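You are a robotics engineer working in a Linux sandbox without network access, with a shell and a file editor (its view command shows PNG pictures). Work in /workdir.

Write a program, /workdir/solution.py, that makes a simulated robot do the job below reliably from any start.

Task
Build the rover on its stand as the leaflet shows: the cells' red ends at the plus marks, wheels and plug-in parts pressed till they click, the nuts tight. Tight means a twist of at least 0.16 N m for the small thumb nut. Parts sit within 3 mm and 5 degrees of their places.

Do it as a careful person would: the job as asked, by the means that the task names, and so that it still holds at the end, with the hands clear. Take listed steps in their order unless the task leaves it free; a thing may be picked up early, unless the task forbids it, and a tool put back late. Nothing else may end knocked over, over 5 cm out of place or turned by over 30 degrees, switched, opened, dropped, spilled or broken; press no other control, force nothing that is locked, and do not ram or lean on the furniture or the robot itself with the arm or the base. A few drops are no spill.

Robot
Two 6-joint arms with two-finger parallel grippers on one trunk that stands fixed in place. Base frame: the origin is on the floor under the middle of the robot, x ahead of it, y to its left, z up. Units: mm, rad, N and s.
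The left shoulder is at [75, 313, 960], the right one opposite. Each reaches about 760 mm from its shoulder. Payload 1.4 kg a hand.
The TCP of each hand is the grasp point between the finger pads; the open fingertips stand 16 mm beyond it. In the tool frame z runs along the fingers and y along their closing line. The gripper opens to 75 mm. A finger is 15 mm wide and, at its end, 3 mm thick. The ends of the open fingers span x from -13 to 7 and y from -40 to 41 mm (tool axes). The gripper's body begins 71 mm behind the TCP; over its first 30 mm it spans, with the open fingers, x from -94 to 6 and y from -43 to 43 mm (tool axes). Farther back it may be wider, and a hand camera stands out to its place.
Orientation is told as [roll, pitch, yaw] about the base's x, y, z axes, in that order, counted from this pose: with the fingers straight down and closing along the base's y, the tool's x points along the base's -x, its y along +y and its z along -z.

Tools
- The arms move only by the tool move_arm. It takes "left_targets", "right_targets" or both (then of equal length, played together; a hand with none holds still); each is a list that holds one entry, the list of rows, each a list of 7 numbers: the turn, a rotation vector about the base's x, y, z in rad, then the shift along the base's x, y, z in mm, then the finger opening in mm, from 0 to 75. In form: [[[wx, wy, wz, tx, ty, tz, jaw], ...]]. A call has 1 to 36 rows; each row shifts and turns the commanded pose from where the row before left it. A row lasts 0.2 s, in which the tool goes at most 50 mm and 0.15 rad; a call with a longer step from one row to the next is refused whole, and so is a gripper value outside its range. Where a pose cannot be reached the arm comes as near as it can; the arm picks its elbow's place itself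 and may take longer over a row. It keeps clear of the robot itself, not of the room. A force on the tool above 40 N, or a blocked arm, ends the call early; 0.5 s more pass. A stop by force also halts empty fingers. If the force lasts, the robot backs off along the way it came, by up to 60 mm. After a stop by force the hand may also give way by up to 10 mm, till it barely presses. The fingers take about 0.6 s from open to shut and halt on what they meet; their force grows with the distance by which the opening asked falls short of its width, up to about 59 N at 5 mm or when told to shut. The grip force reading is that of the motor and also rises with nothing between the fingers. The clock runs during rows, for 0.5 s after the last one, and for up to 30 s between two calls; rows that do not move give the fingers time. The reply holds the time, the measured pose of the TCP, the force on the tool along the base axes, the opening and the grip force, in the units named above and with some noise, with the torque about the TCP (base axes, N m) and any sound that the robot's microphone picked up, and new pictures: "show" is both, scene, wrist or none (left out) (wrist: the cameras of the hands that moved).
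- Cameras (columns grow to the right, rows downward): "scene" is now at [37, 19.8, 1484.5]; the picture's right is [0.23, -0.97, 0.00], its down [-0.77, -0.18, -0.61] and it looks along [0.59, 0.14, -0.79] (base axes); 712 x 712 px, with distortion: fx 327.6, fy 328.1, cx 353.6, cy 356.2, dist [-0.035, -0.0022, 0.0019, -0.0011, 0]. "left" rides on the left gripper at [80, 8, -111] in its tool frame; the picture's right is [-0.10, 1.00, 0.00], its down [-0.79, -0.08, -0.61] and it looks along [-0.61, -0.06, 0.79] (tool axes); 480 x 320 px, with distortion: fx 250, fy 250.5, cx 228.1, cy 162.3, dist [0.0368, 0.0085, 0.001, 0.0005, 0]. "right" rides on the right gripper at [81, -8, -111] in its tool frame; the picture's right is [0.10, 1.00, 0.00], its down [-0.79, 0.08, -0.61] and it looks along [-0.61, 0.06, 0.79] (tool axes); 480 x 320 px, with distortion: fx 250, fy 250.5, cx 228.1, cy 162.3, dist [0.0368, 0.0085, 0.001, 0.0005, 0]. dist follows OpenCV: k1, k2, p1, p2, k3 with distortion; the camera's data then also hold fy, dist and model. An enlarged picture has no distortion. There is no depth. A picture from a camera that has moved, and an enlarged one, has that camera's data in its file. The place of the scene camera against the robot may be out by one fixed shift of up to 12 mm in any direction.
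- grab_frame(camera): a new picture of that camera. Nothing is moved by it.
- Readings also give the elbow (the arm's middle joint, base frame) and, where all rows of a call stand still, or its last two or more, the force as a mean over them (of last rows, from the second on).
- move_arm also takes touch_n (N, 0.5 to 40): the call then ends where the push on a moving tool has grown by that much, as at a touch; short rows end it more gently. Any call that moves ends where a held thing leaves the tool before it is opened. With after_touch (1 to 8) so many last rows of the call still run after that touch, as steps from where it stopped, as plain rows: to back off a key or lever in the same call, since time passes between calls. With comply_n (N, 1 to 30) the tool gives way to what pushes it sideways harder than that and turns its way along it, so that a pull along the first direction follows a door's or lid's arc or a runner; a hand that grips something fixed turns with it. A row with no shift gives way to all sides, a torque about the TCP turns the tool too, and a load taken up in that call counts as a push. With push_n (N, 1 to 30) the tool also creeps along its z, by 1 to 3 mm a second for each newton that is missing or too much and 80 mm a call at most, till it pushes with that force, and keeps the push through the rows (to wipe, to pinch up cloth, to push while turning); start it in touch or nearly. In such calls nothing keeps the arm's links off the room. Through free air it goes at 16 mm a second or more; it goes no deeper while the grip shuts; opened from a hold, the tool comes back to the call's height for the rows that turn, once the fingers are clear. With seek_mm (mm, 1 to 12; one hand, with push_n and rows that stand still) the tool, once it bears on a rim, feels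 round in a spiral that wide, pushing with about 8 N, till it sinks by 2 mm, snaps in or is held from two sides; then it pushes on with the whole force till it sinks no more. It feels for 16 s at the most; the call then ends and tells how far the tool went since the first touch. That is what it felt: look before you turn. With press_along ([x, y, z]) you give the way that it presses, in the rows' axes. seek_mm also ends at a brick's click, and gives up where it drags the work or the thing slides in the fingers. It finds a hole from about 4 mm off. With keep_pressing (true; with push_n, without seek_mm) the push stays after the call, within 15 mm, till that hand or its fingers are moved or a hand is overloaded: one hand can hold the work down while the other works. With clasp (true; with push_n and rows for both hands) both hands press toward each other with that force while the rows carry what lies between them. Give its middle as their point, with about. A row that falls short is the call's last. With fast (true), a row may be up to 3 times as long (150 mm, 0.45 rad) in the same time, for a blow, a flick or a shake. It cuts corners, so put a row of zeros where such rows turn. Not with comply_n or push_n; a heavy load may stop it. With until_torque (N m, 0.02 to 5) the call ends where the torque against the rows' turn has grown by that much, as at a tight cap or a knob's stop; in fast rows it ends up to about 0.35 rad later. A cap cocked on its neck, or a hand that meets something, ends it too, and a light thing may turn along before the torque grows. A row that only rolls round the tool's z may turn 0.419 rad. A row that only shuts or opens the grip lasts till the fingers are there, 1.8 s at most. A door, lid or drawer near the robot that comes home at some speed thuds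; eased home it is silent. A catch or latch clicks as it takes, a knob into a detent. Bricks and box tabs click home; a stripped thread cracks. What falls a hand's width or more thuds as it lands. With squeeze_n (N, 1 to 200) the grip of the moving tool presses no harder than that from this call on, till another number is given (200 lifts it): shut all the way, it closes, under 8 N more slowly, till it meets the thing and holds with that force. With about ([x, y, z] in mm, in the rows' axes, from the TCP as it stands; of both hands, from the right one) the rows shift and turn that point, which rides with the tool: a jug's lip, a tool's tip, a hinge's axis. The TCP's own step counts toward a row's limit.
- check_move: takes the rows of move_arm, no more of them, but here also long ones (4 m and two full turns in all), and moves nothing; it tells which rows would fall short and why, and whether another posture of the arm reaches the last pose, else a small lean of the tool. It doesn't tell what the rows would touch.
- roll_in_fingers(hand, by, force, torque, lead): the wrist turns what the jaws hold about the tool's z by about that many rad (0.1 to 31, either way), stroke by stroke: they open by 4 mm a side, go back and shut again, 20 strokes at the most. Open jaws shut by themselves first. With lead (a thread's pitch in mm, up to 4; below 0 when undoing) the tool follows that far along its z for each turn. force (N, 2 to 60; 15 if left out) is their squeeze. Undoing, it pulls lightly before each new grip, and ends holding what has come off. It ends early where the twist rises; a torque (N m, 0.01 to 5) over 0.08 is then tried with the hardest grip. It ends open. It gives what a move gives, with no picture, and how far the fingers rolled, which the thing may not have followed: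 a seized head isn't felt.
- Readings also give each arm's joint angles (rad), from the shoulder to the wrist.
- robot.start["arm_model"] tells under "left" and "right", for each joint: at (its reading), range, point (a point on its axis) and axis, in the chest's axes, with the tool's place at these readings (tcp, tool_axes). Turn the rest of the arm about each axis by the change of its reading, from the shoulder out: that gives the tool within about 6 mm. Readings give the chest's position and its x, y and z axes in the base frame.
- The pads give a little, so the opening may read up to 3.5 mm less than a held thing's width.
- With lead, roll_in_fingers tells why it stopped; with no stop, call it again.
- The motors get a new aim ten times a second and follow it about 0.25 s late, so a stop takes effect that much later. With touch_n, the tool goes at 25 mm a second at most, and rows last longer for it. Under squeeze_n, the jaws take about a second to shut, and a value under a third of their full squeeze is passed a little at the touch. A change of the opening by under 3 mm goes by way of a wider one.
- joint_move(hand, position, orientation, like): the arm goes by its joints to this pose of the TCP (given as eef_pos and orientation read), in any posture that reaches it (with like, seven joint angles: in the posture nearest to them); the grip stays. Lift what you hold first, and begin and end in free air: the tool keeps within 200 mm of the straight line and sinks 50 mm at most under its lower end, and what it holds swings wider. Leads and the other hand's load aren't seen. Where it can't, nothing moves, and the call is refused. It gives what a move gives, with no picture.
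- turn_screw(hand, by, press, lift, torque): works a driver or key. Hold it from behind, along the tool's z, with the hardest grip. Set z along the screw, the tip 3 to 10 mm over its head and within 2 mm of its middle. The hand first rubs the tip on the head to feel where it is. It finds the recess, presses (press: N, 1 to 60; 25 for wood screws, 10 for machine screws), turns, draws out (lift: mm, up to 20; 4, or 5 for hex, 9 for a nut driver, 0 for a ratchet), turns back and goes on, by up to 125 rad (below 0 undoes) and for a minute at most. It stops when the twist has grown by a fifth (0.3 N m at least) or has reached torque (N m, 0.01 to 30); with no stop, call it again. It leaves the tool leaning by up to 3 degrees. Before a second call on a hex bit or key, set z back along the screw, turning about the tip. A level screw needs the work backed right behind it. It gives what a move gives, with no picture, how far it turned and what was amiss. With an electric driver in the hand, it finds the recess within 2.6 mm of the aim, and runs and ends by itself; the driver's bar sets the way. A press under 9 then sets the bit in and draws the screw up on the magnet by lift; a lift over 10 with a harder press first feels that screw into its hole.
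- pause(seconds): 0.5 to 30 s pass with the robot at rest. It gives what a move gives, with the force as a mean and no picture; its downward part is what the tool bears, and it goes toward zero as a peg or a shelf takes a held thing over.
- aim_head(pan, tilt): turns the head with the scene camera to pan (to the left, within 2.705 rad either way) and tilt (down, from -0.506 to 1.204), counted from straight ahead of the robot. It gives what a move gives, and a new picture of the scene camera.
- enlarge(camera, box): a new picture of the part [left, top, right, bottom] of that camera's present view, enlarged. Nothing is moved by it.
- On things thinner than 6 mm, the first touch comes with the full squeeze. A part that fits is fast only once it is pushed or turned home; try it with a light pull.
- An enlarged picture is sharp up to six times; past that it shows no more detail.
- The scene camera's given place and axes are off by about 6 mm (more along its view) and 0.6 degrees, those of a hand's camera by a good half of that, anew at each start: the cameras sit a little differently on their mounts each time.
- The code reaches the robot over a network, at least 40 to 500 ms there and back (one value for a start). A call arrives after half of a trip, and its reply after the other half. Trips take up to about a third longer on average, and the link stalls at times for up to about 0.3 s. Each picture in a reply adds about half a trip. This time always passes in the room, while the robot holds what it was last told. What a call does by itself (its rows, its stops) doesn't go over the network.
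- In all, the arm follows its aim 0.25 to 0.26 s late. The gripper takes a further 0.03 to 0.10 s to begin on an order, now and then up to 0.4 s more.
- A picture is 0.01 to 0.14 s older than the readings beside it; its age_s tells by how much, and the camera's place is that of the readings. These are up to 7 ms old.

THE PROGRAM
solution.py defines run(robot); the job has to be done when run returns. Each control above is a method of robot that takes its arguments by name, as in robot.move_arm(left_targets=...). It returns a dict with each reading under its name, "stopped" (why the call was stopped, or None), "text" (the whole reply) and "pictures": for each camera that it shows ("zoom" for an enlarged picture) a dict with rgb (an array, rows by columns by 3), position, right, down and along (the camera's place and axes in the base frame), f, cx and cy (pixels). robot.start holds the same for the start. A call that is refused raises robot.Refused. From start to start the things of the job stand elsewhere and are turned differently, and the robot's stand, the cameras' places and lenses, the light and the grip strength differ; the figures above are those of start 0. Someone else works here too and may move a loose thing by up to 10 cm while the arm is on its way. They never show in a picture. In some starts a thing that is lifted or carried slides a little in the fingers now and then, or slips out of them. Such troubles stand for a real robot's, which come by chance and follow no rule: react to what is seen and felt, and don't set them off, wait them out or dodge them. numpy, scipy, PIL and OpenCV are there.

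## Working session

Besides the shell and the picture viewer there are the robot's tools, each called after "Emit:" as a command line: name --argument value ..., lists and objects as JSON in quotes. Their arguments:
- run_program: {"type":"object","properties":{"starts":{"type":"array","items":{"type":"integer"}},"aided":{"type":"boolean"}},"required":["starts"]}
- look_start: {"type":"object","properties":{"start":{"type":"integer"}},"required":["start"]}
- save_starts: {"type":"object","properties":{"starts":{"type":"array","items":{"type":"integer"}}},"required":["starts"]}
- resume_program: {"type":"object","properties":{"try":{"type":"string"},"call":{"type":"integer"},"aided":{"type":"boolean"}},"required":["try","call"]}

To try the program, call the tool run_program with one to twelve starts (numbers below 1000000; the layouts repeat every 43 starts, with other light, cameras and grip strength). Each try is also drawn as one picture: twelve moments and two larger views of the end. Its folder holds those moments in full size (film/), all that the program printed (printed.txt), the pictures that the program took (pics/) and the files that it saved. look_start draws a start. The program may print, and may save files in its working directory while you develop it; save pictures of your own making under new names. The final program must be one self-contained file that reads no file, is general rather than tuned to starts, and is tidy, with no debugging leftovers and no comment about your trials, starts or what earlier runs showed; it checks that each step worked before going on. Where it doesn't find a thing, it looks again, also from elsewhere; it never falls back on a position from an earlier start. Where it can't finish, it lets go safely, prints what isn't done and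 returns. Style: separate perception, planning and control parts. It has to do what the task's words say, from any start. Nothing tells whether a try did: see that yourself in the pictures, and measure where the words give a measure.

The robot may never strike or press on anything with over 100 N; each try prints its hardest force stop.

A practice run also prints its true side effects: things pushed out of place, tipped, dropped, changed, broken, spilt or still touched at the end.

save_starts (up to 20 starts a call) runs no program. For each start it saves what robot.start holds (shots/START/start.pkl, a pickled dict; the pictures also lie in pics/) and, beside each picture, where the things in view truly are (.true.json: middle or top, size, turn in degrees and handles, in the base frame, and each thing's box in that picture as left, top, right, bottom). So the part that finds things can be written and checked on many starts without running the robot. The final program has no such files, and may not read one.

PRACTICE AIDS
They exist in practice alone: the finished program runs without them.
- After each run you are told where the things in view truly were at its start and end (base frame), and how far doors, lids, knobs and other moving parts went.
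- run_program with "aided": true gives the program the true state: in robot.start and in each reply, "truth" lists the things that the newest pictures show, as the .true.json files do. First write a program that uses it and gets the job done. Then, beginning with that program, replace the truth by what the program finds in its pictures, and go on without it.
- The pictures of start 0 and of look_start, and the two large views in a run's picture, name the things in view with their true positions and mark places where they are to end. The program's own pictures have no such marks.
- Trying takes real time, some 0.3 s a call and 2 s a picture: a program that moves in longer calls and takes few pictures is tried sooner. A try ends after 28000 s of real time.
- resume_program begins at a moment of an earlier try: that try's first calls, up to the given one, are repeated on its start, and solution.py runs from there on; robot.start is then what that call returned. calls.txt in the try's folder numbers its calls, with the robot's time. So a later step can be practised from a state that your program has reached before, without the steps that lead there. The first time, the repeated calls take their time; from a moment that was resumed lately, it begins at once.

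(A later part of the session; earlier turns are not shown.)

```bash
cd /workdir; cat src/d_bench.py
```

```text
from c_vision import *


# ======================================================================
# Perception: what lies where on the bench
# ======================================================================

class Trouble(Exception):
    """A step did not work."""


class Part(Body):
    """A part of the kit.

    seat is set once it is mounted. A level part rests flat on one surface; a rough one has only been made out from afar,
    the more surely the higher its merit.
    """

    def __init__(self, kind, at, level=True, rough=False, merit=0.0):
        super().__init__(kind.shape, at)
        self.kind, self.seat, self.level, self.rough, self.merit = kind, None, level, rough, merit

    @property
    def freedom(self):
        return spread((1, 1, 4), (3, 3, 0.7)) if self.level else spread(6, 3)

    @property
    def middle(self):
        return apply(self.pose, self.kind.middle)


def tint(rgb):
    """Hue and saturation as log ratios, and the log of the brightness."""
    logs = np.log(np.asarray(rgb, np.float32) + 12)
    level = logs.mean(axis=-1)
    return logs - level[..., None], level


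@functools.cache
def resting_turns(kind):
    """The turns in which a part can rest on a level surface, without repeats."""
    hulls = [ConvexHull(s.points) for s in kind.shape.solids]
    weight = np.average([h.points.mean(axis=0) for h in hulls], axis=0, weights=[h.volume for h in hulls])
    points = kind.shape.points - weight
    downs = []
    for down in sorted(ConvexHull(points).equations[:, :3], key=lambda n: 0.01 * n[2] - abs(n[2])):
        level = Rotation.align_vectors([-Z], [down])[0].as_matrix()
        tipped = unit(np.array([(0.16 * np.cos(a), 0.16 * np.sin(a), -1) for a in np.arange(8) * np.pi / 4])) @ level
        if (points @ tipped.T).max(axis=0).min() < (points @ down).max() - 0.05:
            continue
        same = [t @ down for t in kind.twins]
        if not any(length(d - s) < 0.2 if kind.axis is None else abs((d - s) @ kind.axis) < 0.1
                   for d, _ in downs for s in same):
            downs.append((down, level))
    return [level for _, level in downs]


class Bench:
    """The known things, in a frame near the robot's base frame in which the mat is level."""

    def __init__(self, chassis):
        self.chassis = Body(CHASSIS, chassis)
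        self.level = chassis[2, 3] - CHASSIS_HEIGHT
        self.mat = Body(Shape([box(-900, 900, -1200, 1200, -5, 0, MAT, plain=True)]),
                        pose((*chassis[:2, 3], self.level)), weight=0)
        self.plate = Body(PLATE, np.eye(4), weight=0)
        self.trays, self.obstacles, self.parts, self.refuted = [], [], [], []
        self.front = chassis[0, 3] - 110

    def fixtures(self):
        return [self.mat, self.plate, self.chassis] + self.trays

    def bodies(self, without=()):
        return [b for b in self.fixtures() + self.parts if b not in without]

    def loose(self, kind):
        return [p for p in self.parts if p.kind is kind and p.seat is None]

    def mounted(self, seat):
        return next((p for p in self.parts if p.seat is seat), None)

    def lose(self, part):
        self.parts.remove(part)
        if part.rough:
            self.refuted.append(part)

    def lacking(self):
        kinds = [seat.kind for seat in STEPS]
        for part in self.parts:
            kinds.remove(part.kind)
        return kinds

    def boards(self):
        """The things whose first solid is a board on which parts may lie, the highest first."""
        return [p for p in self.parts if p.kind is DECK] + [self.chassis] + self.trays

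    def overlap(self, points):
        """How deep some points reach into a board."""
        planes = [b.shape.planes[:b.shape.face_ranges[0][1]] @ inverse(b.pose) for b in self.boards()]
        return max(0.0, *(-(points @ p[:, :3].T + p[:, 3]).max(axis=1).min() for p in planes))

    def floors(self, place, reach):
        """The heights of the surfaces that lie within reach of a place."""
        levels, covered = [], False
        for body in self.boards():
            corners = body.shape.solids[0].points
            local = apply(inverse(body.pose), place)[:2]
            outside = np.max([corners.min(axis=0)[:2] - local, local - corners.max(axis=0)[:2]])
            if outside < reach and not covered:
                levels.append(body.pose[2, 3] + corners[:, 2].max())
            covered |= outside < -reach
        return levels + [self.level] * (not covered)

    def top_view(self, view, camera, height, half=(300, 700), cell=2.0):
        """The picture laid flat on a level plane round the chassis, and the place of each of its cells."""
        x, y = np.meshgrid(np.arange(-half[0], half[0], cell), np.arange(-half[1], half[1], cell), indexing="ij")
        places = np.stack([x + self.chassis.pose[0, 3], y + self.chassis.pose[1, 3], np.full(x.shape, height)], axis=-1)
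        pixels = view.pixels(apply(inverse(camera), places))
        return view.colours(pixels, 1.2) * view.holds(pixels)[..., None], places


class Survey:
    """Finds the chassis, the trays, the nested parts and the big obstacles with the head's camera."""

    AIMS = [(0, 1.0), (0, 0.75), (0.6, 0.9), (-0.6, 0.9), (0, 1.2)]
    AREA = np.array([(x, y, z) for x in (-230, 230) for y in (-480, 510) for z in (-35, 10)])
    TILE = 142

    def __init__(self, robot):
        self.robot = robot
        self.wide = self.camera = None

    def enlarged(self, points):
        """A sharp view of the region round some points."""
        pixels = np.clip(self.wide.pixels(apply(inverse(self.camera), points)), 0, self.wide.size)
        low, high = pixels.min(axis=0), pixels.max(axis=0)
        counts = np.maximum(np.ceil((high - low) / (self.TILE - 8)), 1).astype(int)
        pictures = []
        for tile in np.ndindex(*counts):
            middle = low + (high - low) * (np.array(tile) + 0.5) / counts
            corner = np.clip(middle - self.TILE / 2, 0, self.wide.size - self.TILE).astype(int)
            reply = self.robot.enlarge(camera="scene", box=[*corner.tolist(), *(corner + self.TILE).tolist()])
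            pictures.append(reply["pictures"]["zoom"])
        return View.joined(pictures, self.wide)

    def whole(self, bench):
        return self.enlarged(self.AREA + bench.chassis.pose[:3, 3])

    def run(self):
        """Returns the bench and the view in which it was found."""
        for pan, tilt in self.AIMS:
            self.wide = View(self.robot.aim_head(pan=pan, tilt=tilt)["pictures"]["scene"])
            for guess in self.red_plates():
                self.camera = self.wide.reported
                view = self.enlarged(self.AREA + guess)
                bench = self.find_chassis(view, guess)
                if bench:
                    self.find_trays(view, bench)
                    self.find_obstacles(bench)
                    return bench, view
        raise Trouble("the chassis is nowhere to be seen")

    def again(self, bench):
        """A new view of the bench, from which the loose parts that have gone are struck off."""
        view = self.whole(bench)
        self.camera = Fit([view], self.camera, spread(0.1, 1), bench.fixtures()).refine((6, 3, 2)).camera
        bench.parts = [p for p in bench.parts if p.seat or still_there(view, self.camera, bench, p).support > 0.3]
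        return view

    def red_plates(self):
        """The places of the largest red patches, taken to be as large as the chassis."""
        r, g, b = np.moveaxis(self.wide.image.astype(float), 2, 0)
        red = ((r > 2.3 * g) & (r > 2.0 * b) & (g < 1.5 * b) & (r > 50)).astype(np.uint8)
        patches = [cv2.convexHull(c) for c in cv2.findContours(red, cv2.RETR_EXTERNAL, cv2.CHAIN_APPROX_SIMPLE)[0]]
        plate = ConvexHull(CHASSIS.solids[0].points[:, :2]).volume
        for patch in sorted(patches, key=cv2.contourArea, reverse=True)[:2]:
            rays = self.wide.rays(patch[:, 0]) @ self.wide.reported[:3, :3].T
            if cv2.contourArea(patch) > 500 and rays[:, 2].max() < -0.2:
                flat = rays / -rays[:, 2:]
                drop = np.sqrt(plate / ConvexHull(flat[:, :2]).volume)
                yield self.wide.reported[:3, 3] + drop * (flat.min(axis=0) + flat.max(axis=0)) / 2

    def find_chassis(self, view, guess):
        for yaw in np.radians([0, 10, -10, 20, -20]):
            bench = Bench(pose(guess, rot_z(yaw)))
            chassis = Body(CHASSIS, bench.chassis.pose, spread((0, 0, 6), 30))
            fit = Fit([view], self.wide.reported, spread((0.6, 0.6, 0), 0), [chassis, bench.mat])
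            fit.slide(40, chassis).refine((24, 16, 12, 6, 3, 2))
            if chassis.support > 0.5:
                self.camera = fit.camera
                return Bench(chassis.pose)
        return None

    def find_trays(self, view, bench):
        colours, places = bench.top_view(view, self.camera, bench.level + BOARD_HEIGHT)
        wooden = (np.linalg.norm(tint(colours)[0] - tint(WOOD)[0], axis=2) < 0.25) & (colours[..., 0] > 45)
        wooden = np.float32(wooden & (places[..., 0] > PLATE_FRONT + 25))
        cell, across = places[1, 0, 0] - places[0, 0, 0], places[..., 1] - bench.chassis.pose[1, 3]
        for tray in TRAYS:
            x0, x1, y0, y1 = tray.bounds
            size = np.array([y1 - y0, x1 - x0]) / cell
            inner, outer = (cv2.boxFilter(wooden, -1, tuple((size + rim).astype(int)), normalize=False,
                                          borderType=cv2.BORDER_CONSTANT) for rim in (0, 16))
            score = (2 * inner - outer) * (np.abs(across * tray.side - 230) < 150)
            middle = places[np.unravel_index(score.argmax(), score.shape)]
            tries = []
            for yaw in heading(bench.chassis.pose) + np.radians([0, 3, -3, 7, -7]):
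                at = pose(middle, rot_z(yaw)) @ pose((-(x0 + x1) / 2, -(y0 + y1) / 2, 0))
                board = Body(tray.shape, at, spread((0, 0, 4), (10, 10, 0)))
                nested = [Body(kind.shape, at @ nest, leader=board) for kind, nest in tray.nests]
                fit = Fit([view], self.camera, spread(0.1, 1.5), [board, *nested, *bench.fixtures()])
                fit.slide(20, board).refine((16, 12, 6, 3, 2))
                tries.append((np.median([b.support for b in [board] + nested]), board.pose, fit.camera))
                if tries[-1][0] > 0.6:
                    break
            support, at, camera = max(tries, key=lambda t: t[0])
            if support > 0.35:
                self.camera = camera
                bench.trays.append(Body(tray.shape, at))
                bench.parts += [Part(kind, at @ nest) for kind, nest in tray.nests]
        fits = [still_there(view, self.camera, bench, p) for p in bench.parts]
        bench.parts = [Part(p.kind, fit.pose) for p, fit in zip(bench.parts, fits) if fit.support > 0.45]

    def find_obstacles(self, bench):
        """Wall off the leaflet behind the chassis and the orange cloth beside the trays."""
        colours, places = bench.top_view(self.wide, self.camera, bench.level, (450, 900))
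        if bench.trays:
            wood = np.vstack([apply(b.pose, b.shape.solids[0].points[4:] * 0.8) for b in bench.trays])
            colours = colours * WOOD / np.median(self.wide.colours(self.wide.pixels(apply(inverse(self.camera), wood))[None], 1.2)[0], axis=0)
        hue, level = tint(colours)
        x0, y0 = bench.chassis.pose[:2, 3]
        green = (np.linalg.norm(hue - tint(MAT)[0], axis=2) < 0.2) & (np.abs(places[..., 1] - y0) < 400)
        bench.front = np.min(places[green.sum(axis=1) > 50, 0, 0], initial=bench.front)
        pale = (np.linalg.norm(hue, axis=2) < 0.17) & (level > tint(WOOD)[1] - 0.3)
        for tray in bench.trays:
            corners, local = tray.shape.solids[0].points[:, :2], apply(inverse(tray.pose), places)[..., :2]
            pale &= np.any((local < corners.min(axis=0) - 25) | (local > corners.max(axis=0) + 25), axis=2)
        pale = cv2.morphologyEx(np.uint8(pale & (places[..., 0] > x0 + 110)), cv2.MORPH_OPEN, np.ones((5, 21)))
        solids = []
        for y in np.arange(y0 - 360, y0 + 360, 30):
            strip = places[(pale > 0) & (np.abs(places[..., 1] - y - 15) < 15)]
            if len(strip):
                solids.append(box(strip[:, 0].min() - 5, x0 + 600, y, y + 30, bench.level, bench.level + 300, WHITE))
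        cloth = np.uint8(np.linalg.norm(hue - tint(ORANGE)[0], axis=2) < 0.3)
        cloth = cv2.morphologyEx(cloth, cv2.MORPH_OPEN, np.ones((17, 17)))
        for patch in cv2.findContours(cloth, cv2.RETR_EXTERNAL, cv2.CHAIN_APPROX_SIMPLE)[0]:
            corners = cv2.approxPolyDP(cv2.convexHull(patch), 2, True)[:, 0]
            solids.append(prism(places[corners[:, 1], corners[:, 0], :2], bench.level, bench.level + 55, ORANGE))
        bench.obstacles = [Body(Shape([s]), np.eye(4), weight=0) for s in solids]


def still_there(view, camera, bench, part):
    """A part fitted where it was last seen."""
    body = Body(part.shape, part.pose, spread((0.5, 0.5, 3), (2, 2, 0.2)))
    Fit([view], camera, None, [body] + hiding(bench.bodies([part]), part.middle, 150)).refine((6, 3, 2))
    return body


def hiding(bodies, place, reach):
    """Copies of the bodies near a place that only hide things."""
    return [Body(b.shape, b.pose, riding=b.riding, weight=0) for b in bodies
            if b.riding or not isinstance(b, Part) or length(b.middle - place) < reach + b.kind.radius]


def resemblance(hue, level, colour, darker=0.3):
    """From 0 to 1: how like a colour each pixel is; shade may make it darker."""
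    wanted_hue, wanted_level = tint(colour)
    off_hue = np.sum((hue - wanted_hue) ** 2, axis=-1) / (0.13 + 0.17 * np.linalg.norm(wanted_hue, axis=-1)) ** 2
    off_level = np.maximum(np.maximum(level - wanted_level - 0.3, wanted_level - darker - level), 0) / 0.25
    return np.exp(-(off_hue + off_level ** 2) / 2)


class Search:
    """Looks in one view for parts that lie anywhere on the bench, whichever way up."""

    def __init__(self, view, camera, bench, hand=()):
        self.view, self.camera, self.bench, self.hand = view, camera, bench, list(hand)
        self.shrink = max(1.0, view.f / (camera[2, 3] - bench.level) * 0.8)
        small = cv2.resize(view.image, None, fx=1 / self.shrink, fy=1 / self.shrink, interpolation=cv2.INTER_AREA)
        self.size = np.array(small.shape[1::-1])
        expected, known = self.painted()
        small = small / self.light(small, expected, known)
        self.hue, self.level = tint(small)
        green = np.linalg.norm(self.hue - tint(MAT)[0], axis=2) < 0.25
        mat = resemblance(self.hue, self.level, np.median(small[green], axis=0) if green.sum() > 2000 else MAT, 0.8)
        wood = resemblance(self.hue, self.level, WOOD, 0.8) ** 2
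        on_mat = cv2.morphologyEx(np.uint8(mat > 0.6), cv2.MORPH_OPEN, np.ones((7, 7))) | np.all(expected == WOOD, axis=2)
        inside = np.zeros(known.shape, np.uint8)
        if on_mat.any():
            cv2.fillConvexPoly(inside, cv2.convexHull(cv2.findNonZero(on_mat)), 1)
        things = resemblance(self.hue, self.level, expected, 0.8) * np.any(expected != MAT, axis=2) * np.any(expected != WOOD, axis=2)
        self.explained = np.max([mat, wood, cv2.dilate(np.float32(things), np.ones((3, 3))), known, 1 - inside], axis=0)

    def painted(self):
        """A rough picture of the known things, and the pixels of which nothing can be expected."""
        expected, known = np.full((*self.size[::-1], 3), MAT, np.uint8), np.zeros(self.size[::-1], np.uint8)
        for body in self.bench.bodies([self.bench.mat]) + self.bench.obstacles + self.hand:
            for solid in body.shape.solids:
                points = apply(body.seen_from(self.camera), solid.points)
                if points[:, 2].min() > 5:
                    outline = cv2.convexHull(np.int32(np.round(self.view.pixels(points) / self.shrink)))
                    if solid.shiny or not body.weight or isinstance(body, Part):
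                        cv2.fillConvexPoly(known, outline, 1)
                    elif not solid.plain:
                        cv2.fillConvexPoly(expected, outline, solid.colour)
        return expected, cv2.dilate(known, np.ones((5, 5)))

    @staticmethod
    def light(small, expected, known):
        """The picture's brightness and cast, from the trays or else the mat."""
        for colour in (WOOD, MAT):
            seen = small[np.all(expected == colour, axis=2) & (known == 0)]
            seen = seen[np.linalg.norm(tint(seen)[0] - tint(colour)[0], axis=1) < 0.35]
            if len(seen) > 2000:
                return np.maximum(np.median(seen, axis=0) / colour, 0.2).astype(np.float32)
        return np.ones(3, np.float32)

    def ray(self, cell):
        return self.camera[:3, :3] @ self.view.rays((np.asarray(cell) + 0.5) * self.shrink - 0.5)

    def met(self, cell, height):
        """Where the ray through a cell of the small picture reaches a height."""
        ray = self.ray(cell)
        return self.camera[:3, 3] + ray * (height - self.camera[2, 3]) / min(ray[2], -0.05)

    def cell_of(self, points):
        return (self.view.pixels(apply(inverse(self.camera), points)) + 0.5) / self.shrink - 0.5

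    def spots(self, kind):
        """Cells at which the part's colour shows and no known thing accounts for it."""
        odd = np.float32(np.maximum(resemblance(self.hue, self.level, kind.mark, 0.6) - self.explained, 0))
        odd = cv2.morphologyEx(odd, cv2.MORPH_OPEN, np.ones((2, 2)))
        scale = self.view.f / length(self.met(self.size / 2, self.bench.level) - self.camera[:3, 3]) / self.shrink
        size = max(0.3 * kind.radius * scale, 2)
        score = cv2.GaussianBlur(odd, (0, 0), size) - cv2.GaussianBlur(odd, (0, 0), 3 * size)
        for _ in range(8):
            cell = np.unravel_index(score.argmax(), score.shape)[::-1]
            if score[cell[::-1]] < 0.03:
                return
            yield cell
            cv2.circle(score, tuple(map(int, cell)), int(3 * size), 0, -1)

    def evidence(self, kind, at, reach):
        """How much better a part explains the colours than what is known: in all, for each cell, and at which shift."""
        corners = self.cell_of(apply(at, kind.shape.points))
        low, high = np.floor(corners.min(axis=0)).astype(int), np.ceil(corners.max(axis=0)).astype(int) + 1
        if np.any(high - low > self.size) or np.any(high < 0) or np.any(low > self.size):
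            return 0.0, 0.0, np.zeros(2)
        cells = np.stack(np.meshgrid(np.arange(low[0], high[0]), np.arange(low[1], high[1])), axis=-1)
        faces = first_faces(self.view, inverse(self.camera) @ at, kind.shape, (cells.reshape(-1, 2) + 0.5) * self.shrink - 0.5)
        mirrors_floor = kind.shape.shiny & (kind.shape.planes[:, :3] @ at[2, :3] < 0.3)
        solids = np.where((faces < 0) | mirrors_floor[faces], -1, kind.shape.owner[faces]).reshape(cells.shape[:2])
        rows, columns = (np.clip(np.arange(a - reach, b + reach), 0, n - 1) for a, b, n in zip(low[::-1], high[::-1], self.size[::-1]))
        window = np.ix_(rows, columns)
        hue, level, explained = self.hue[window], self.level[window], self.explained[window]
        total = np.zeros((2 * reach + 1,) * 2, np.float32)
        for k in np.unique(solids[solids >= 0]):
            gain = resemblance(hue, level, kind.shape.solids[k].colour, 0.6) - explained
            total += cv2.matchTemplate(np.float32(gain), np.float32(solids == k), cv2.TM_CCORR)
        best = np.unravel_index(total.argmax(), total.shape)
        return total[best], total[best] / max((solids >= 0).sum(), 1), np.array(best[::-1]) - reach

    def guesses(self, kind, cell):
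        """Resting poses at a spot, the likeliest first."""
        floor = self.bench.floors(self.met(cell, self.bench.level + 15), 0)[0]
        rated = []
        for rest in resting_turns(kind):
            heights = (kind.shape.points - kind.middle) @ rest[2]
            middle = self.met(cell, floor + 0.8 * np.ptp(heights))
            middle[2] = floor - heights.min()
            reach = int((0.5 * kind.radius + 2) * self.view.f / length(middle - self.camera[:3, 3]) / self.shrink)
            upright = kind.axis is not None and abs(rest[2] @ kind.axis) > 0.99
            turned = []
            for yaw in [0] if upright else np.radians(np.arange(0, 360, 15)):
                axes = rot_z(yaw) @ rest
                total, each, shift = self.evidence(kind, pose(middle - axes @ kind.middle, axes), reach)
                at = pose(self.met(self.cell_of(middle) + shift, middle[2]) - axes @ kind.middle, axes)
                turned.append((each * max(total, 0) ** 0.5, at))
            rated += [t for k, t in enumerate(turned) if t[0] >= max(turned[k - 1][0], turned[(k + 1) % len(turned)][0])]
        rated.sort(key=lambda r: -r[0])
        return [at for score, at in rated[:8] if score > max(0.4 * rated[0][0], 1.5)]

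    def settled(self, kind, at):
        """The guess fitted as lying level on each surface near it, and as leaning if things are near."""
        eye, middle = self.camera[:3, 3], apply(at, kind.middle)
        bottom = apply(at, kind.shape.points)[:, 2].min()
        others = hiding(self.bench.bodies(), middle, 60) + self.hand
        floors = self.bench.floors(middle, kind.radius)
        crowded = len(floors) > 1 or floors[0] > self.bench.level + 1
        for floor, level in itertools.product(floors, (True, False)):
            if not level and not (len(floors) > 1 or crowded and self.hand):
                continue
            start = shifted(at, (middle - eye) * (floor - bottom) / (middle - eye)[2])
            body = Body(kind.shape, start, spread((1.5, 1.5, 10), (4, 4, 0.5)) if level else spread(10, (4, 4, 2)))
            Fit([self.view], self.camera, None, [body] + others).refine((8, 4, 3, 2))
            total, each, _ = self.evidence(kind, body.pose, 0)
            corners = apply(body.pose, kind.shape.points)
            gap = abs(corners[:, 2].min() - floor)
            if not level and gap < 4.5 and length(body.pose[2, :3] - at[2, :3]) < 0.05:
                continue
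            borne = min(abs(floor - f) for f in self.bench.floors(apply(body.pose, kind.middle), 2)) < 1
            upright = (-0.25 * (not self.hand) if kind is SPACER else 0.15) * (body.pose[2, 2] > 0.9)
            merit = body.support * body.count / (body.count + 10) + each + upright - 0.03 * gap
            merit -= 0.08 * max(self.bench.overlap(corners) - 1.5, 0)
            yield total, Part(kind, body.pose, level, True, merit - (0.06 if not level else 0 if borne else 0.3))

    def candidates(self, kind, wanted=lambda place: True):
        """The ways in which the best spot can be read as a part of this kind, the likeliest first."""
        found = [[]]
        for cell in self.spots(kind):
            if wanted(self.met(cell, self.bench.level + 15)):
                fits = [f for at in self.guesses(kind, cell) for f in self.settled(kind, at)]
                found.append([p for total, p in sorted(fits, key=lambda f: -f[1].merit * max(f[0], 0) ** 0.1) if p.merit > 0.8])
                if found[-1] and found[-1][0].merit > 1.35:
                    break
        return max(found, key=lambda parts: parts[0].merit if parts else 0)

    def complete(self, least=1.05):
        """Look for every part that the bench lacks; the big ones first, as they hide the small ones."""
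        for kind in sorted(self.bench.lacking(), key=lambda k: (k is SPACER, -k.radius)):
            refuted = [p.middle for p in self.bench.refuted if p.kind is kind]
            for part in self.candidates(kind, lambda place: sum(length(place - r) < 20 for r in refuted) < 2)[:1]:
                note("found" if part.merit > least else "doubted", kind.name, part.middle, part.pose[2, 2], part.level, part.merit)
                if part.merit > least:
                    self.bench.parts.append(part)
                    outline = cv2.convexHull(np.int32(np.round(self.cell_of(apply(part.pose, kind.shape.points)))))
                    cv2.fillConvexPoly(self.explained, outline, 1)
                    cv2.polylines(self.explained, [outline], True, 1, 3)
```

```bash
cd /workdir; cat src/b_models.py; cat src/f_eyes.py
```

```text
from a_geometry import *


# ======================================================================
# The kit and the hand: shapes, colours, ways to hold each part, and the leaflet's steps
# ======================================================================

RED, BLACK, WHITE, HOLE = (180, 62, 56), (60, 60, 59), (232, 230, 222), (32, 20, 18)
MAT, WOOD, STEEL, BRASS = (48, 84, 64), (160, 137, 101), (160, 158, 150), (180, 132, 38)
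TEAL, PURPLE, GREEN, BLUE = (42, 150, 142), (109, 59, 159), (50, 130, 66), (52, 84, 165)
ORANGE, YELLOW, NYLON, PLUG = (225, 119, 42), (235, 185, 32), (204, 201, 191), (38, 38, 38)

X, Y, Z = np.eye(3)
ALONG_Y, HALF_TURN = rot_x(-np.pi / 2), rot_z(np.pi)

CHASSIS_HEIGHT, BOARD_HEIGHT = 35.4, 10.0
POSTS = [(70, 0), (-16, 50), (-16, -50)]
POST_HEIGHT, DECK_LEVEL, DECK_THICKNESS = 39.5, 28.0, 5.0


def both_sides(solids):
    return solids + [Solid(s.points * [1, -1, 1], s.colour, s.plain, s.shiny) for s in solids]


def placed(solids, place=(0, 0, 0), axes=None):
    return [s.at(place, axes) for s in solids]


def keyed(half_x, half_y, cut):
    """A rectangle with the corner cut off that keys a plug."""
    return [(half_x, -half_y), (half_x, half_y), (cut - half_x, half_y), (-half_x, half_y - cut), (-half_x, -half_y)]


def chassis_solids():
    """The chassis on its stand; z is 0 on the plate, and the rover's nose points along -x."""
    plate = rounded([(94, -66), (94, 66), (-52, 66), (-102, 48), (-102, -48), (-52, -66)], 8)
    solids = [prism(plate, -5, 0, RED), box(-100, 98.5, -54, 54, -CHASSIS_HEIGHT, 8.6 - CHASSIS_HEIGHT, (50, 45, 45)),
              cylinder(10.2, 0, 0.05, HOLE).at((-65, 0, 0)), prism(keyed(4.25, 18.25, 3.3), 0, 0.05, HOLE).at((-90, 0, 0))]
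    for x in (-80, 80):
        solids += both_sides(placed([cylinder(3.5, 0, 0.05, (70, 30, 28), 16),
                                     cylinder(2, 0, 0.1, STEEL, 8, plain=True, shiny=True)], (x, 40, 0)))
    for x, y in POSTS:
        solids += placed([cylinder(2.85, 0, 30.2, (150, 45, 40), 12),
                          lathe([(2.85, 30.2), (2.85, 37.8), (2, POST_HEIGHT)], STEEL, 12, shiny=True)], (x, y, 0))
    cell_bay = [box(-9, 9, -32.2, 32.2, 0, 0.1, BLACK)] + both_sides(
        [box(-7.7, 7.7, 33.4, 36.3, 0, 13.8, BLACK), box(9.6, 12.2, 22.2, 27.7, 0, 9, BLACK),
         box(-12.2, -9.6, 22.2, 27.7, 0, 9, BLACK)])
    plus = [box(-4.7, 4.7, -1.1, 1.1, 0, 0.1, WHITE), box(-1.1, 1.1, -4.7, 4.7, 0, 0.1, WHITE)]
    solids += placed(cell_bay, (-32, 0, 0)) + placed(cell_bay, (3, 0, 0))
    solids += placed(plus, (-35, -44, 0)) + placed(plus, (8, -44, 0))
    motor_bay = [box(-12.4, 12.4, 9.4, 62, 0, 0.1, BLACK), box(-12.5, 12.5, 6.7, 9.4, 0, 10.8, BLACK)]
    for s in (1, -1):
        motor_bay += [box(13.2 * s, 15.7 * s, 12.2, 21.7, 0, 10.6, BLACK), box(13.2 * s, 15.7 * s, 50.3, 62.4, 0, 10.6, BLACK),
                      box(6 * s, 15.6 * s, 62.6, 65.1, 0, 10.7, BLACK)]
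    return solids + placed(both_sides(motor_bay), (39, 0, 0))


class Kind:
    """A type of part.

    pinches: (point between the pads, closing direction, width, cost) for each way to hold it.
    bites: (how far beyond the TCP that point lies, cost).
    axis: the axis about which it is round, if any. twins: further turns that map it onto itself.
    mark: the colour by which it is spotted. depth: how far it slides from first contact till it is home.
    push: the force in N with which it is first pressed, if it has to click.
    """

    def __init__(self, name, solids, pinches, mark, depth, push=0, axis=None, twins=(), bites=((11, 0), (13.5, 0.9))):
        self.name, self.shape, self.pinches, self.mark, self.bites = name, Shape(solids), pinches, mark, bites
        self.depth, self.push, self.axis, self.twins = depth, push, axis, [np.eye(3), *twins]
        self.middle = (self.shape.points.min(axis=0) + self.shape.points.max(axis=0)) / 2
        self.radius = np.linalg.norm(self.shape.points - self.middle, axis=1).max()


def upright_pinches(x, heights, closing, width, cost=0.0):
    """Pinches one over the other: the higher, the less sure."""
    return [((x, 0, z), closing, width, cost + 0.25 * k) for k, z in enumerate(heights)]


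CELL = Kind(
    "cell", placed([cylinder(8.85, -16.8, 32.5, TEAL), cylinder(8.85, -32.3, -16.8, (195, 54, 46)),
                    cylinder(7.3, 32, 32.6, STEEL, shiny=True)], axes=ALONG_Y),
    [((0, 0, 0), X, 18, 0), ((0, 11, 0), X, 18, 1.2), ((0, -11, 0), X, 18, 1.2), ((0, 0, 0), Y, 65, 2)],
    TEAL, 13.7, push=16, axis=Y, bites=((11, 0), (13, 0.5)))

MOTOR = Kind(
    "motor", [box(-12.5, 12.5, -22, 0, -12.5, 12.5, (170, 125, 35), shiny=True)] + placed(
        [cylinder(12.4, -51.8, -22, STEEL, shiny=True), cylinder(4.9, 0, 5.6, STEEL, 12, shiny=True),
         cylinder(2.5, 5.6, 16.4, STEEL, 12, shiny=True)], axes=ALONG_Y),
    [((0, -26, 0), X, 25, 0), ((0, -26, 3), X, 25, 0.3)]
    + [((0, -30, 0), rot_y(a) @ X, 25, 0.5) for a in np.radians([-36, -30, -24, -18, -10, 10, 18, 24, 30, 36])],
    BRASS, 11, twins=[rot_y(k * np.pi / 2) for k in (1, 2, 3)], bites=((11, 0), (13.5, 0.5)))

WHEEL = Kind(
    "wheel", placed([lathe([(26, -9), (27.9, -7), (27.9, 7), (26, 9)], (48, 48, 48), 40),
                     cylinder(21, -9.1, 9.1, YELLOW, 32)], axes=ALONG_Y),
    [((0, 0, 0), X, 56, 0), ((0, 3, 0), X, 56, 1), ((0, -3, 0), X, 56, 1), ((0, 0, 20), Y, 18, 2)],
    YELLOW, 11, push=10, axis=Y, twins=[HALF_TURN], bites=((5, 0), (11, 0.5)))

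SPACER = Kind(
    "spacer", [cylinder(6.2, -13.95, 13.95, (135, 122, 100), shiny=True), cylinder(6.18, -14, 14, STEEL, shiny=True),
               cylinder(3.3, -14.05, 14.05, (58, 55, 48), 16)],
    upright_pinches(0, (5, 8), X, 12) + [((3, 0, 0), Z, 28, 0.5)], STEEL, POST_HEIGHT, axis=Z, twins=[rot_x(np.pi)],
    bites=((9, 0), (11.5, 0.1), (14, 0.8)))

NUT = Kind(
    "nut", [cylinder(11.1, -6.5, 6.5, BRASS, shiny=True), cylinder(3.3, -6.55, 6.55, (60, 40, 15), 16)],
    upright_pinches(0, (1.5, 3, 4.5), X, 22.5) + [((4, 0, 0), Z, 13, 2)], BRASS, POST_HEIGHT - DECK_LEVEL - DECK_THICKNESS,
    axis=Z, twins=[rot_x(np.pi)])

DECK = Kind(
    "deck", [prism(rounded([(84, -62), (84, 62), (-44, 62), (-44, -62)], 8), 0, DECK_THICKNESS, NYLON),
             prism(keyed(16.5, 21.6, 7), 5, 15, PLUG).at((20.2, 0, 0)), prism(keyed(8.5, 12.6, 6.4), 5, 15, PLUG).at((-28.7, 0, 0)),
             cylinder(9.45, 5, 15, PLUG).at((62.2, -41, 0))]
    + [cylinder(3.3, -0.05, 5.05, (58, 55, 48), 16).at((x, y, 0)) for x, y in POSTS],
    upright_pinches(20.2, (12.5, 14), Y, 43.2) + upright_pinches(20.2, (12.5, 14), X, 33, 0.1)
    + upright_pinches(-26.5, (12.5, 14), Y, 25.2, 1.5),
    NYLON, POST_HEIGHT - DECK_LEVEL)

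LINE_SENSOR = Kind(
    "line sensor", [prism(keyed(4, 18, 3.3), 0, 9.5, PLUG), box(-6.9, 6.9, -22.9, 22.9, 9.5, 20.2, PURPLE)]
    + [box(1.6, 4.9, y - 1.65, y + 1.65, 20.2, 20.3, WHITE) for y in (-16, -8, 0, 8, 16)],
    upright_pinches(0, (16.5, 18), X, 14) + upright_pinches(0, (16.5, 18), Y, 46, 0.2)
    + [((x, 0, z), Y, 46, 1) for x in (-3.5, 3.5) for z in (12, 17)] + [((0, 0, 12), X, 14, 1)], PURPLE, 9.5, push=14)

CASTER = Kind(
    "caster", [lathe([(4, 0), (6, 2), (7.3, 4.5)], STEEL, 16, plain=True, shiny=True), cylinder(10, 4.5, 14.5, NYLON, shiny=True),
               lathe([(13.4, 14.5), (13.4, 25.5), (12.7, 26.2)], NYLON, 32, shiny=True)],
    upright_pinches(0, (23, 24.5), X, 27) + [((0, 0, 13.1), Z, 26.2, 1.5)], NYLON, 14.5, push=13, axis=Z)

MODULE = Kind(
    "control module", [prism(keyed(13, 18, 4.5), 0, 7.2, PLUG), box(-16.9, 16.9, -21.9, 21.9, 7.2, 16.5, GREEN),
                       box(-3.9, 10, -2.8, 11.1, 16.5, 17.7, BLACK), box(-5.3, 11.6, -4.3, 12.5, 16.5, 16.8, STEEL, shiny=True),
                       box(6.7, 15.6, -15.9, -7.9, 16.5, 19.3, STEEL, shiny=True),
                       box(-3.9, 0.2, -13.9, -9.9, 16.5, 18.4, (195, 54, 46))],
    upright_pinches(0, (13.5, 15), Y, 44) + upright_pinches(0, (13.5, 15), X, 34, 0.1) + [((0, 0, 10), Y, 44, 1)],
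    GREEN, 7.2, push=16)

RANGER = Kind(
    "distance sensor", [prism(keyed(5, 10, 3.3), 0, 7.2, PLUG), box(-8.9, 8.9, -12.7, 12.7, 7.2, 14.4, BLUE),
                        box(3.1, 6, -21.8, 21.8, 15, 34.7, BLUE)]
    + both_sides(placed([cylinder(7.9, -7.85, 3.1, STEEL, shiny=True), cylinder(6.25, -7.95, -7.85, PLUG)],
                        (0, 12.5, 25.4), rot_y(np.pi / 2))),
    upright_pinches(2.5, (23, 27), Y, 43.6) + [((-1, 0, 25.4), Y, 43.6, 1)], BLUE, 7.2, push=16)

BEACON = Kind(
    "beacon", [cylinder(6.5, 0, 7, PLUG), cylinder(10.4, 7, 11.8, PLUG),
               lathe([(10.45, 11.8), (10.45, 23.8), (9.7, 26.4), (7.8, 28.3), (5.2, 29)], ORANGE)],
    upright_pinches(0, (17, 20), X, 21) + [((0, 0, 14.5), Z, 29, 1.5)], ORANGE, 7, push=16, axis=Z)


class Seat:
    """Where a part belongs, in the chassis's frame, and the direction from which it comes."""

    def __init__(self, name, kind, place, axes=None, entry=Z):
        self.name, self.kind, self.pose, self.entry = name, kind, pose(place, axes), entry


ON_DECK = DECK_LEVEL + 7.8
POST_NAMES = ("rear", "left", "right")
STEPS = [
    Seat("rear cell", CELL, (3, 0, 9)), Seat("front cell", CELL, (-32, 0, 9)),
    Seat("line sensor", LINE_SENSOR, (-90, 0, -9.5)), Seat("caster", CASTER, (-65, 0, -14.5)),
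    Seat("left motor", MOTOR, (39, 62, 12.5)), Seat("right motor", MOTOR, (39, -62, 12.5), HALF_TURN),
    Seat("left wheel", WHEEL, (39, 76.6, 12.5), entry=Y), Seat("right wheel", WHEEL, (39, -76.6, 12.5), HALF_TURN, -Y),
    *[Seat(name + " spacer", SPACER, (x, y, 14)) for name, (x, y) in zip(POST_NAMES, POSTS)],
    Seat("deck", DECK, (0, 0, DECK_LEVEL)),
    *[Seat(name + " nut", NUT, (x, y, DECK_LEVEL + DECK_THICKNESS + 6.5)) for name, (x, y) in zip(POST_NAMES, POSTS)],
    Seat("beacon", BEACON, (62.2, -41, ON_DECK)), Seat("distance sensor", RANGER, (-28.7, 0, ON_DECK)),
    Seat("control module", MODULE, (20.2, 0, ON_DECK))]


class Tray:
    """A wooden board with nests for parts; z is 0 on its top. side is +1 left of the chassis."""

    def __init__(self, side, bounds, fittings, nests):
        self.side, self.bounds = side, bounds
        self.nests = [(kind, pose(place, axes)) for kind, place, axes in nests]
        rims = [rim.at((*at[:2, 3], 0), at[:3, :3]) for kind, at in self.nests for rim in NEST_RIMS.get(kind, [])]
        self.shape = Shape([box(*bounds, -BOARD_HEIGHT, 0, WOOD)] + fittings + rims)


def rim(x0, x1, y0, y1, height):
    return box(x0, x1, y0, y1, 0, height, (140, 115, 85), plain=True)


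NEST_RIMS = {
    CELL: both_sides([rim(9.5, 15, 22, 28, 6), rim(-15, -9.5, 22, 28, 6)]),
    MOTOR: [rim(s * 13.2, s * 19, y0, y1, 8) for s in (1, -1) for y0, y1 in ((-50, -40), (-12, 3))],
    WHEEL: both_sides([rim(-17, 17, 9.5, 12.5, 8)]) + [rim(s * 20, s * 26, -9, 9, 8) for s in (1, -1)],
    LINE_SENSOR: [rim(-7.5, 7.5, -21.5, 21.5, 6)], MODULE: [rim(-17, 17, -22, 22, 5)],
    RANGER: [rim(-9, 9, -13, 13, 5)], BEACON: [rim(-7.5, 7.5, -7.5, 7.5, 5)]}

TRAYS = [
    Tray(+1, (-255, 44.3, -60, 179.7),
         placed([cylinder(14.9, 0, 16.7, (175, 152, 113)), cylinder(10.8, 16.7, 16.75, (85, 68, 45))], (-215.2, -5, 0))
         + [cylinder(2.2, 0, 8, STEEL, 8, plain=True, shiny=True).at((0, y, 0)) for y in (0, 60, 120)],
         [(CELL, (-219, 119.6, 9), None), (CELL, (-164, 119.6, 9), None), (LINE_SENSOR, (-155, -5, 0), None),
          (MOTOR, (-85, 31.9, 12.5), None), (WHEEL, (-81.2, 130.1, 28), None)]),
    Tray(-1, (-104.8, 194.6, -144.8, 94.8), [],
         [(NUT, (0, y, 6.5), None) for y in (-60, 0, 60)]
         + [(MODULE, (57, 50, 0), None), (RANGER, (115, 50, 0), None), (BEACON, (167, 50, 0), None),
            (DECK, (91.8, -73.1, 12), None), (MOTOR, (-70, 13.2, 12.5), HALF_TURN), (WHEEL, (-53.8, -95.1, 28), HALF_TURN)])]

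CHASSIS = Shape(chassis_solids())

# A finger's cross-sections in the tool frame: z, its span in x, and its span in y beyond half the opening.
FINGER_SECTIONS = np.array([(16, -5, 4.7, 0.3, 2.2), (14.3, -6.1, 6.3, -0.15, 2.45), (-13.35, -32.5, 6.3, 0.9, 7.5),
                            (-40.6, -57.2, 5.65, 3.2, 19.6), (-53.8, -86, 6.3, 3.3, 24.3), (-68, -88, 6.4, 3.9, 24.3)])
PINCH_POINT = np.array([0, 0, 11.0])
WIDEST_JAW = 75.0


def finger_shape(side):
    rings = [[(x, side * y, z) for x in (x0, x1) for y in (y0, y1)] for z, x0, x1, y0, y1 in FINGER_SECTIONS]
    return Shape([Solid(a + b, (52, 52, 54)) for a, b in zip(rings, rings[1:])])


FINGERS = {side: finger_shape(side) for side in (1, -1)}
PALM = Shape([box(-94, 6, -43, 43, -100, -68, None, plain=True)])

# The plate that carries the robot's arms, in the base frame.
PLATE_FRONT, PLATE_SIDE, PLATE_BOTTOM, PLATE_TOP = 153.0, 438.0, 800.0, 878.0
PLATE = Shape([box(-100, PLATE_FRONT, -PLATE_SIDE, PLATE_SIDE, PLATE_TOP - 60, PLATE_TOP, None, plain=True)])
from e_arm import *


# ======================================================================
# Perception: looking with the hands' cameras
# ======================================================================

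def spun_like(kind, at, like):
    """The pose of a part, spun about its axis if it is round, so that it comes nearest to another pose."""
    if kind.axis is None:
        return at
    tilt = Rotation.align_vectors([at[:3, :3] @ kind.axis], [like[:3, :3] @ kind.axis])[0].as_matrix()
    return pose(at[:3, 3], tilt @ like[:3, :3])


def turned_like(kind, at, like):
    """Of the poses in which a part fills the same space, the one that is nearest to another pose."""
    return min((spun_like(kind, at @ pose(axes=twin), like) for twin in kind.twins), key=lambda T: length(difference(T, like)[:3]))


def is_near(at, goal, way, degrees):
    miss = difference(at, goal)
    return length(miss[3:]) < way and length(miss[:3]) < np.radians(degrees)


def hand_bodies(arm, frame, riding, weight=0):
    """The fingers and the palm; frame is the tool's pose."""
    return [Body(FINGERS[s], frame @ pose((0, s * arm.width / 2, 0)), riding=riding, weight=weight)
            for s in (1, -1)] + [Body(PALM, frame, riding=riding, weight=0)]


class Sight:
    """What a hand's camera shows now, with an enlargement round one part. It also teaches the arm where it is."""

    def __init__(self, arm, bench, part, loosenings):
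        self.arm, self.bench, self.part = arm, bench, part
        if arm.load is not None:
            arm.load.pose = arm.pose @ arm.hold
        self.views = [self.picture(arm.robot.grab_frame(camera=arm.name), arm.name)]
        if part is not None:
            self.enlarge(part)
        arm.calibration.arrive(arm.q)
        self.hand = hand_bodies(arm, inverse(arm.mount), True)
        self.sure = self.place_camera(loosenings)
        self.camera = arm.pose @ arm.mount

    def picture(self, reply, name):
        self.arm.read(reply)
        return View(reply["pictures"][name])

    def enlarge(self, part):
        seen = apply(inverse(self.arm.pose @ self.arm.mount) @ part.pose, part.shape.points)
        pixels, size = self.views[0].pixels(seen), self.views[0].size
        span = size * np.clip(np.max((np.ptp(pixels, axis=0) + 50) / size), 0.33, 0.6)
        corner = np.clip((pixels.min(axis=0) + pixels.max(axis=0) - span) / 2, 0, size - span)
        reply = self.arm.robot.enlarge(camera=self.arm.name, box=[int(v) for v in (*corner, *(corner + span))])
        self.views[1:] = [self.picture(reply, "zoom")]

    def place_camera(self, loosenings):
        """Fit the camera to the known things, within ever wider bounds; tell whether they bear it out."""
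        arm, bench = self.arm, self.bench
        guess, doubt = arm.pose @ arm.mount, arm.calibration.doubt
        bodies = [Body(b.shape, b.pose, weight=b.weight) for b in bench.fixtures()] + self.hand
        bodies += [Body(p.shape, p.pose, weight=0 if p is self.part or p.rough else 0.5) for p in bench.parts if p is not arm.load]
        if arm.load is not None:
            bodies.append(Body(arm.load.shape, inverse(arm.mount) @ arm.hold, riding=True, weight=0))
        for times in loosenings:
            arm.calibration.loosen(times)
            expected = arm.calibration.spread(arm.q, guess[:3, 3])
            reach = 1.8 * self.views[0].f * np.sqrt(np.trace(expected[:3, :3]) + np.trace(expected[3:, 3:]) / 200 ** 2)
            coarse = Fit(self.views[:1], guess, expected, bodies)
            coarse.slide(np.clip(reach, 10, 50)).refine((24, 16, 16, 12, 6) if reach > 50 else (16, 12, 6) if reach > 16 else (8, 4))
            fit = Fit(self.views, guess, expected, bodies)
            fit.eye.pose = coarse.camera
            fit.refine((5, 3, 2))
            if fit.eye.support > 0.45 + 0.01 * times and fit.eye.count > 40 + 15 * times:
                note("  look", arm.name[0], difference(fit.camera, guess), fit.eye.support, fit.eye.count, times or "")
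                arm.calibration.learn(arm.q, arm.mount, fit.camera, fit.eye.doubt)
                return True
        note("  look FAILED", arm.name[0], difference(fit.camera, guess), fit.eye.support, fit.eye.count)
        arm.calibration.doubt = doubt
        return False

    def fit(self, at, freedom, reaches=(8, 4)):
        """The part's body, fitted from a pose within some freedom."""
        kind = self.part.kind
        body = Body(kind.shape, at, freedom)
        bodies = [body] + hiding(self.bench.bodies([self.part]), apply(at, kind.middle), 120) + self.hand
        fit = Fit(self.views, self.camera, None, bodies)
        Fit(self.views[:1], self.camera, None, bodies).refine(reaches)
        fit.refine((6, 4, 3, 2))
        body.pose = spun_like(kind, body.pose, at)
        return body

    def search(self):
        """A search in this view, for which the part in question is not on the bench."""
        bench = copy.copy(self.bench)
        bench.parts = [p for p in bench.parts if p is not self.part]
        return Search(self.views[0], self.camera, bench, self.hand)


class Eyes:
    """Keeps the bench, the held parts and the arms' calibrations up to date."""

    BACKDROP = Shape([box(-3000, 3000, -3000, 3000, 1000, 1001, (125, 120, 100), plain=True, shiny=True)])

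    def __init__(self, robot):
        self.survey = Survey(robot)
        self.bench, view = self.survey.run()
        Search(view, self.survey.camera, self.bench).complete()

    def review(self, **options):
        """Go over the bench again with the head's camera."""
        view = self.survey.again(self.bench)
        Search(view, self.survey.camera, self.bench).complete(**options)

    def look(self, arm, part=None):
        """A sight; if the camera cannot be placed in it, a second one for which the arm has been given time to come to rest."""
        sight = Sight(arm, self.bench, part, (0, 5))
        if sight.sure:
            return sight
        arm.read(arm.robot.pause(seconds=1))
        return Sight(arm, self.bench, part, (0, 12))

    def scan(self, arm):
        """Look with a hand's camera for the parts that the bench lacks."""
        sight = self.look(arm)
        if sight.sure:
            Search(sight.views[0], sight.camera, self.bench, sight.hand).complete()

    def find_mount(self, arm, doubt):
        """Tell from the fingers where the camera sits on the hand; returns the doubt that is left."""
        view = View(arm.robot.grab_frame(camera=arm.name)["pictures"][arm.name])
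        bodies = hand_bodies(arm, np.eye(4), False, 1) + [Body(self.BACKDROP, arm.mount, weight=0)]
        fit = Fit([view], arm.mount, doubt, bodies).refine((20, 12, 6, 3))
        if fit.eye.support < 0.5:
            return doubt
        arm.mount = fit.camera
        return 2 * fit.eye.doubt

    def locate(self, arm, part):
        """Note how a loose part lies, searching round its last place if need be."""
        sight = self.look(arm, part)
        readings = [(sight.fit(part.pose, part.freedom), part.level)]
        if part.rough or readings[0][0].support < 0.6:
            others = sight.search().candidates(part.kind, lambda place: length((place - part.middle)[:2]) < 140)[:5]
            if others and length(others[0].middle - part.middle) > 12:
                sight.enlarge(others[0])
            readings += [(sight.fit(p.pose, p.freedom), p.level) for p in others]
        body, level = max(readings, key=lambda r: r[0].support + 0.06 * r[1] + 0.03 * (r is readings[0]))
        note("locate", part.kind.name, difference(body.pose, part.pose), level, [round(r[0].support, 2) for r in readings], body.count)
        if body.support < (0.5 if part.rough and part.merit < 1.3 else 0.3):
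            if body.count < 25 and not part.rough:
                arm.shunned.append((arm.pose, 2.0))
                part.rough = True
                raise Trouble(f"the {part.kind.name} is hidden from the {arm.name} hand's camera")
            self.bench.lose(part)
            raise Trouble(f"the {part.kind.name} is not where it was")
        part.pose, part.level, part.rough, part.merit = turned_like(part.kind, body.pose, part.pose), level, False, 0.0

    def see_grasped(self, arm, part):
        """Note how a part sits in the fingers that have just shut on it."""
        freedom = spread((1.5, 1.5, 2), (1.5, 1.5, 0.4)) if part.level else spread(4, 1.5)
        body = self.look(arm, part).fit(part.pose, freedom)
        note("grasped", difference(body.pose, part.pose), body.support, body.count)
        if body.support > 0.3:
            part.pose = body.pose
        arm.load, arm.hold, arm.held_width = part, inverse(arm.pose) @ part.pose, arm.width

    def see_load(self, arm):
        """Note where the hand and its load are, which may have slid or swung between the pads; tell whether both are made out."""
        sight = self.look(arm, arm.load)
        if not sight.sure:
            return False
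        at = arm.pose @ arm.hold
        body = sight.fit(at, spread(0.6, 0.35))
        change = difference(body.pose, at)
        moved = length(change[3:]) > 0.7 or length(change[:3]) > 0.025
        if moved or body.support < 0.6:
            pinch, freedom = apply(arm.pose, PINCH_POINT), spread((1.5, 8, 1.5), (3, 0.4, 3), arm.pose)
            swings = [pose(pinch, turn(arm.pose[:3, 1] * a)) @ pose(-pinch) for a in (0, -0.25, 0.25)[:1 if body.support > 0.6 else 3]]
            slid = max((sight.fit(swing @ at, freedom, (16, 8, 4)) for swing in swings), key=lambda b: b.support)
            note("  slid?", change, body.support, difference(slid.pose, at), slid.support)
            if slid.support > body.support + (-0.02 if moved else 0.08):
                body = slid
        note("hold", difference(inverse(arm.pose) @ body.pose, arm.hold), body.support, body.count)
        if body.support < 0.3 and body.count > 30:
            return False
        arm.load.pose, arm.hold = body.pose, inverse(arm.pose) @ body.pose
        return True

    def see_left(self, arm, part):
        """Tell whether a part lies where the hand has left it."""
        body = self.look(arm, part).fit(part.pose, spread(1.5, (1, 1, 0.5)))
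        note("left", difference(body.pose, part.pose), body.support, body.count)
        return body.support > 0.35 and is_near(body.pose, part.pose, 2.8, 4.5)

    def see_nut(self, arm, nut):
        """Note how high a nut stands on its post; tell whether it may be there."""
        body = self.look(arm, nut).fit(nut.pose, spread((1, 1, 0), (0.3, 0.3, 1.5)))
        note("nut", difference(body.pose, self.bench.chassis.pose @ nut.seat.pose)[3:], body.support)
        if body.support > 0.4:
            nut.pose = shifted(nut.pose, Z * (body.pose - nut.pose)[2, 3])
        return body.support > 0.25 or body.count < 30
```

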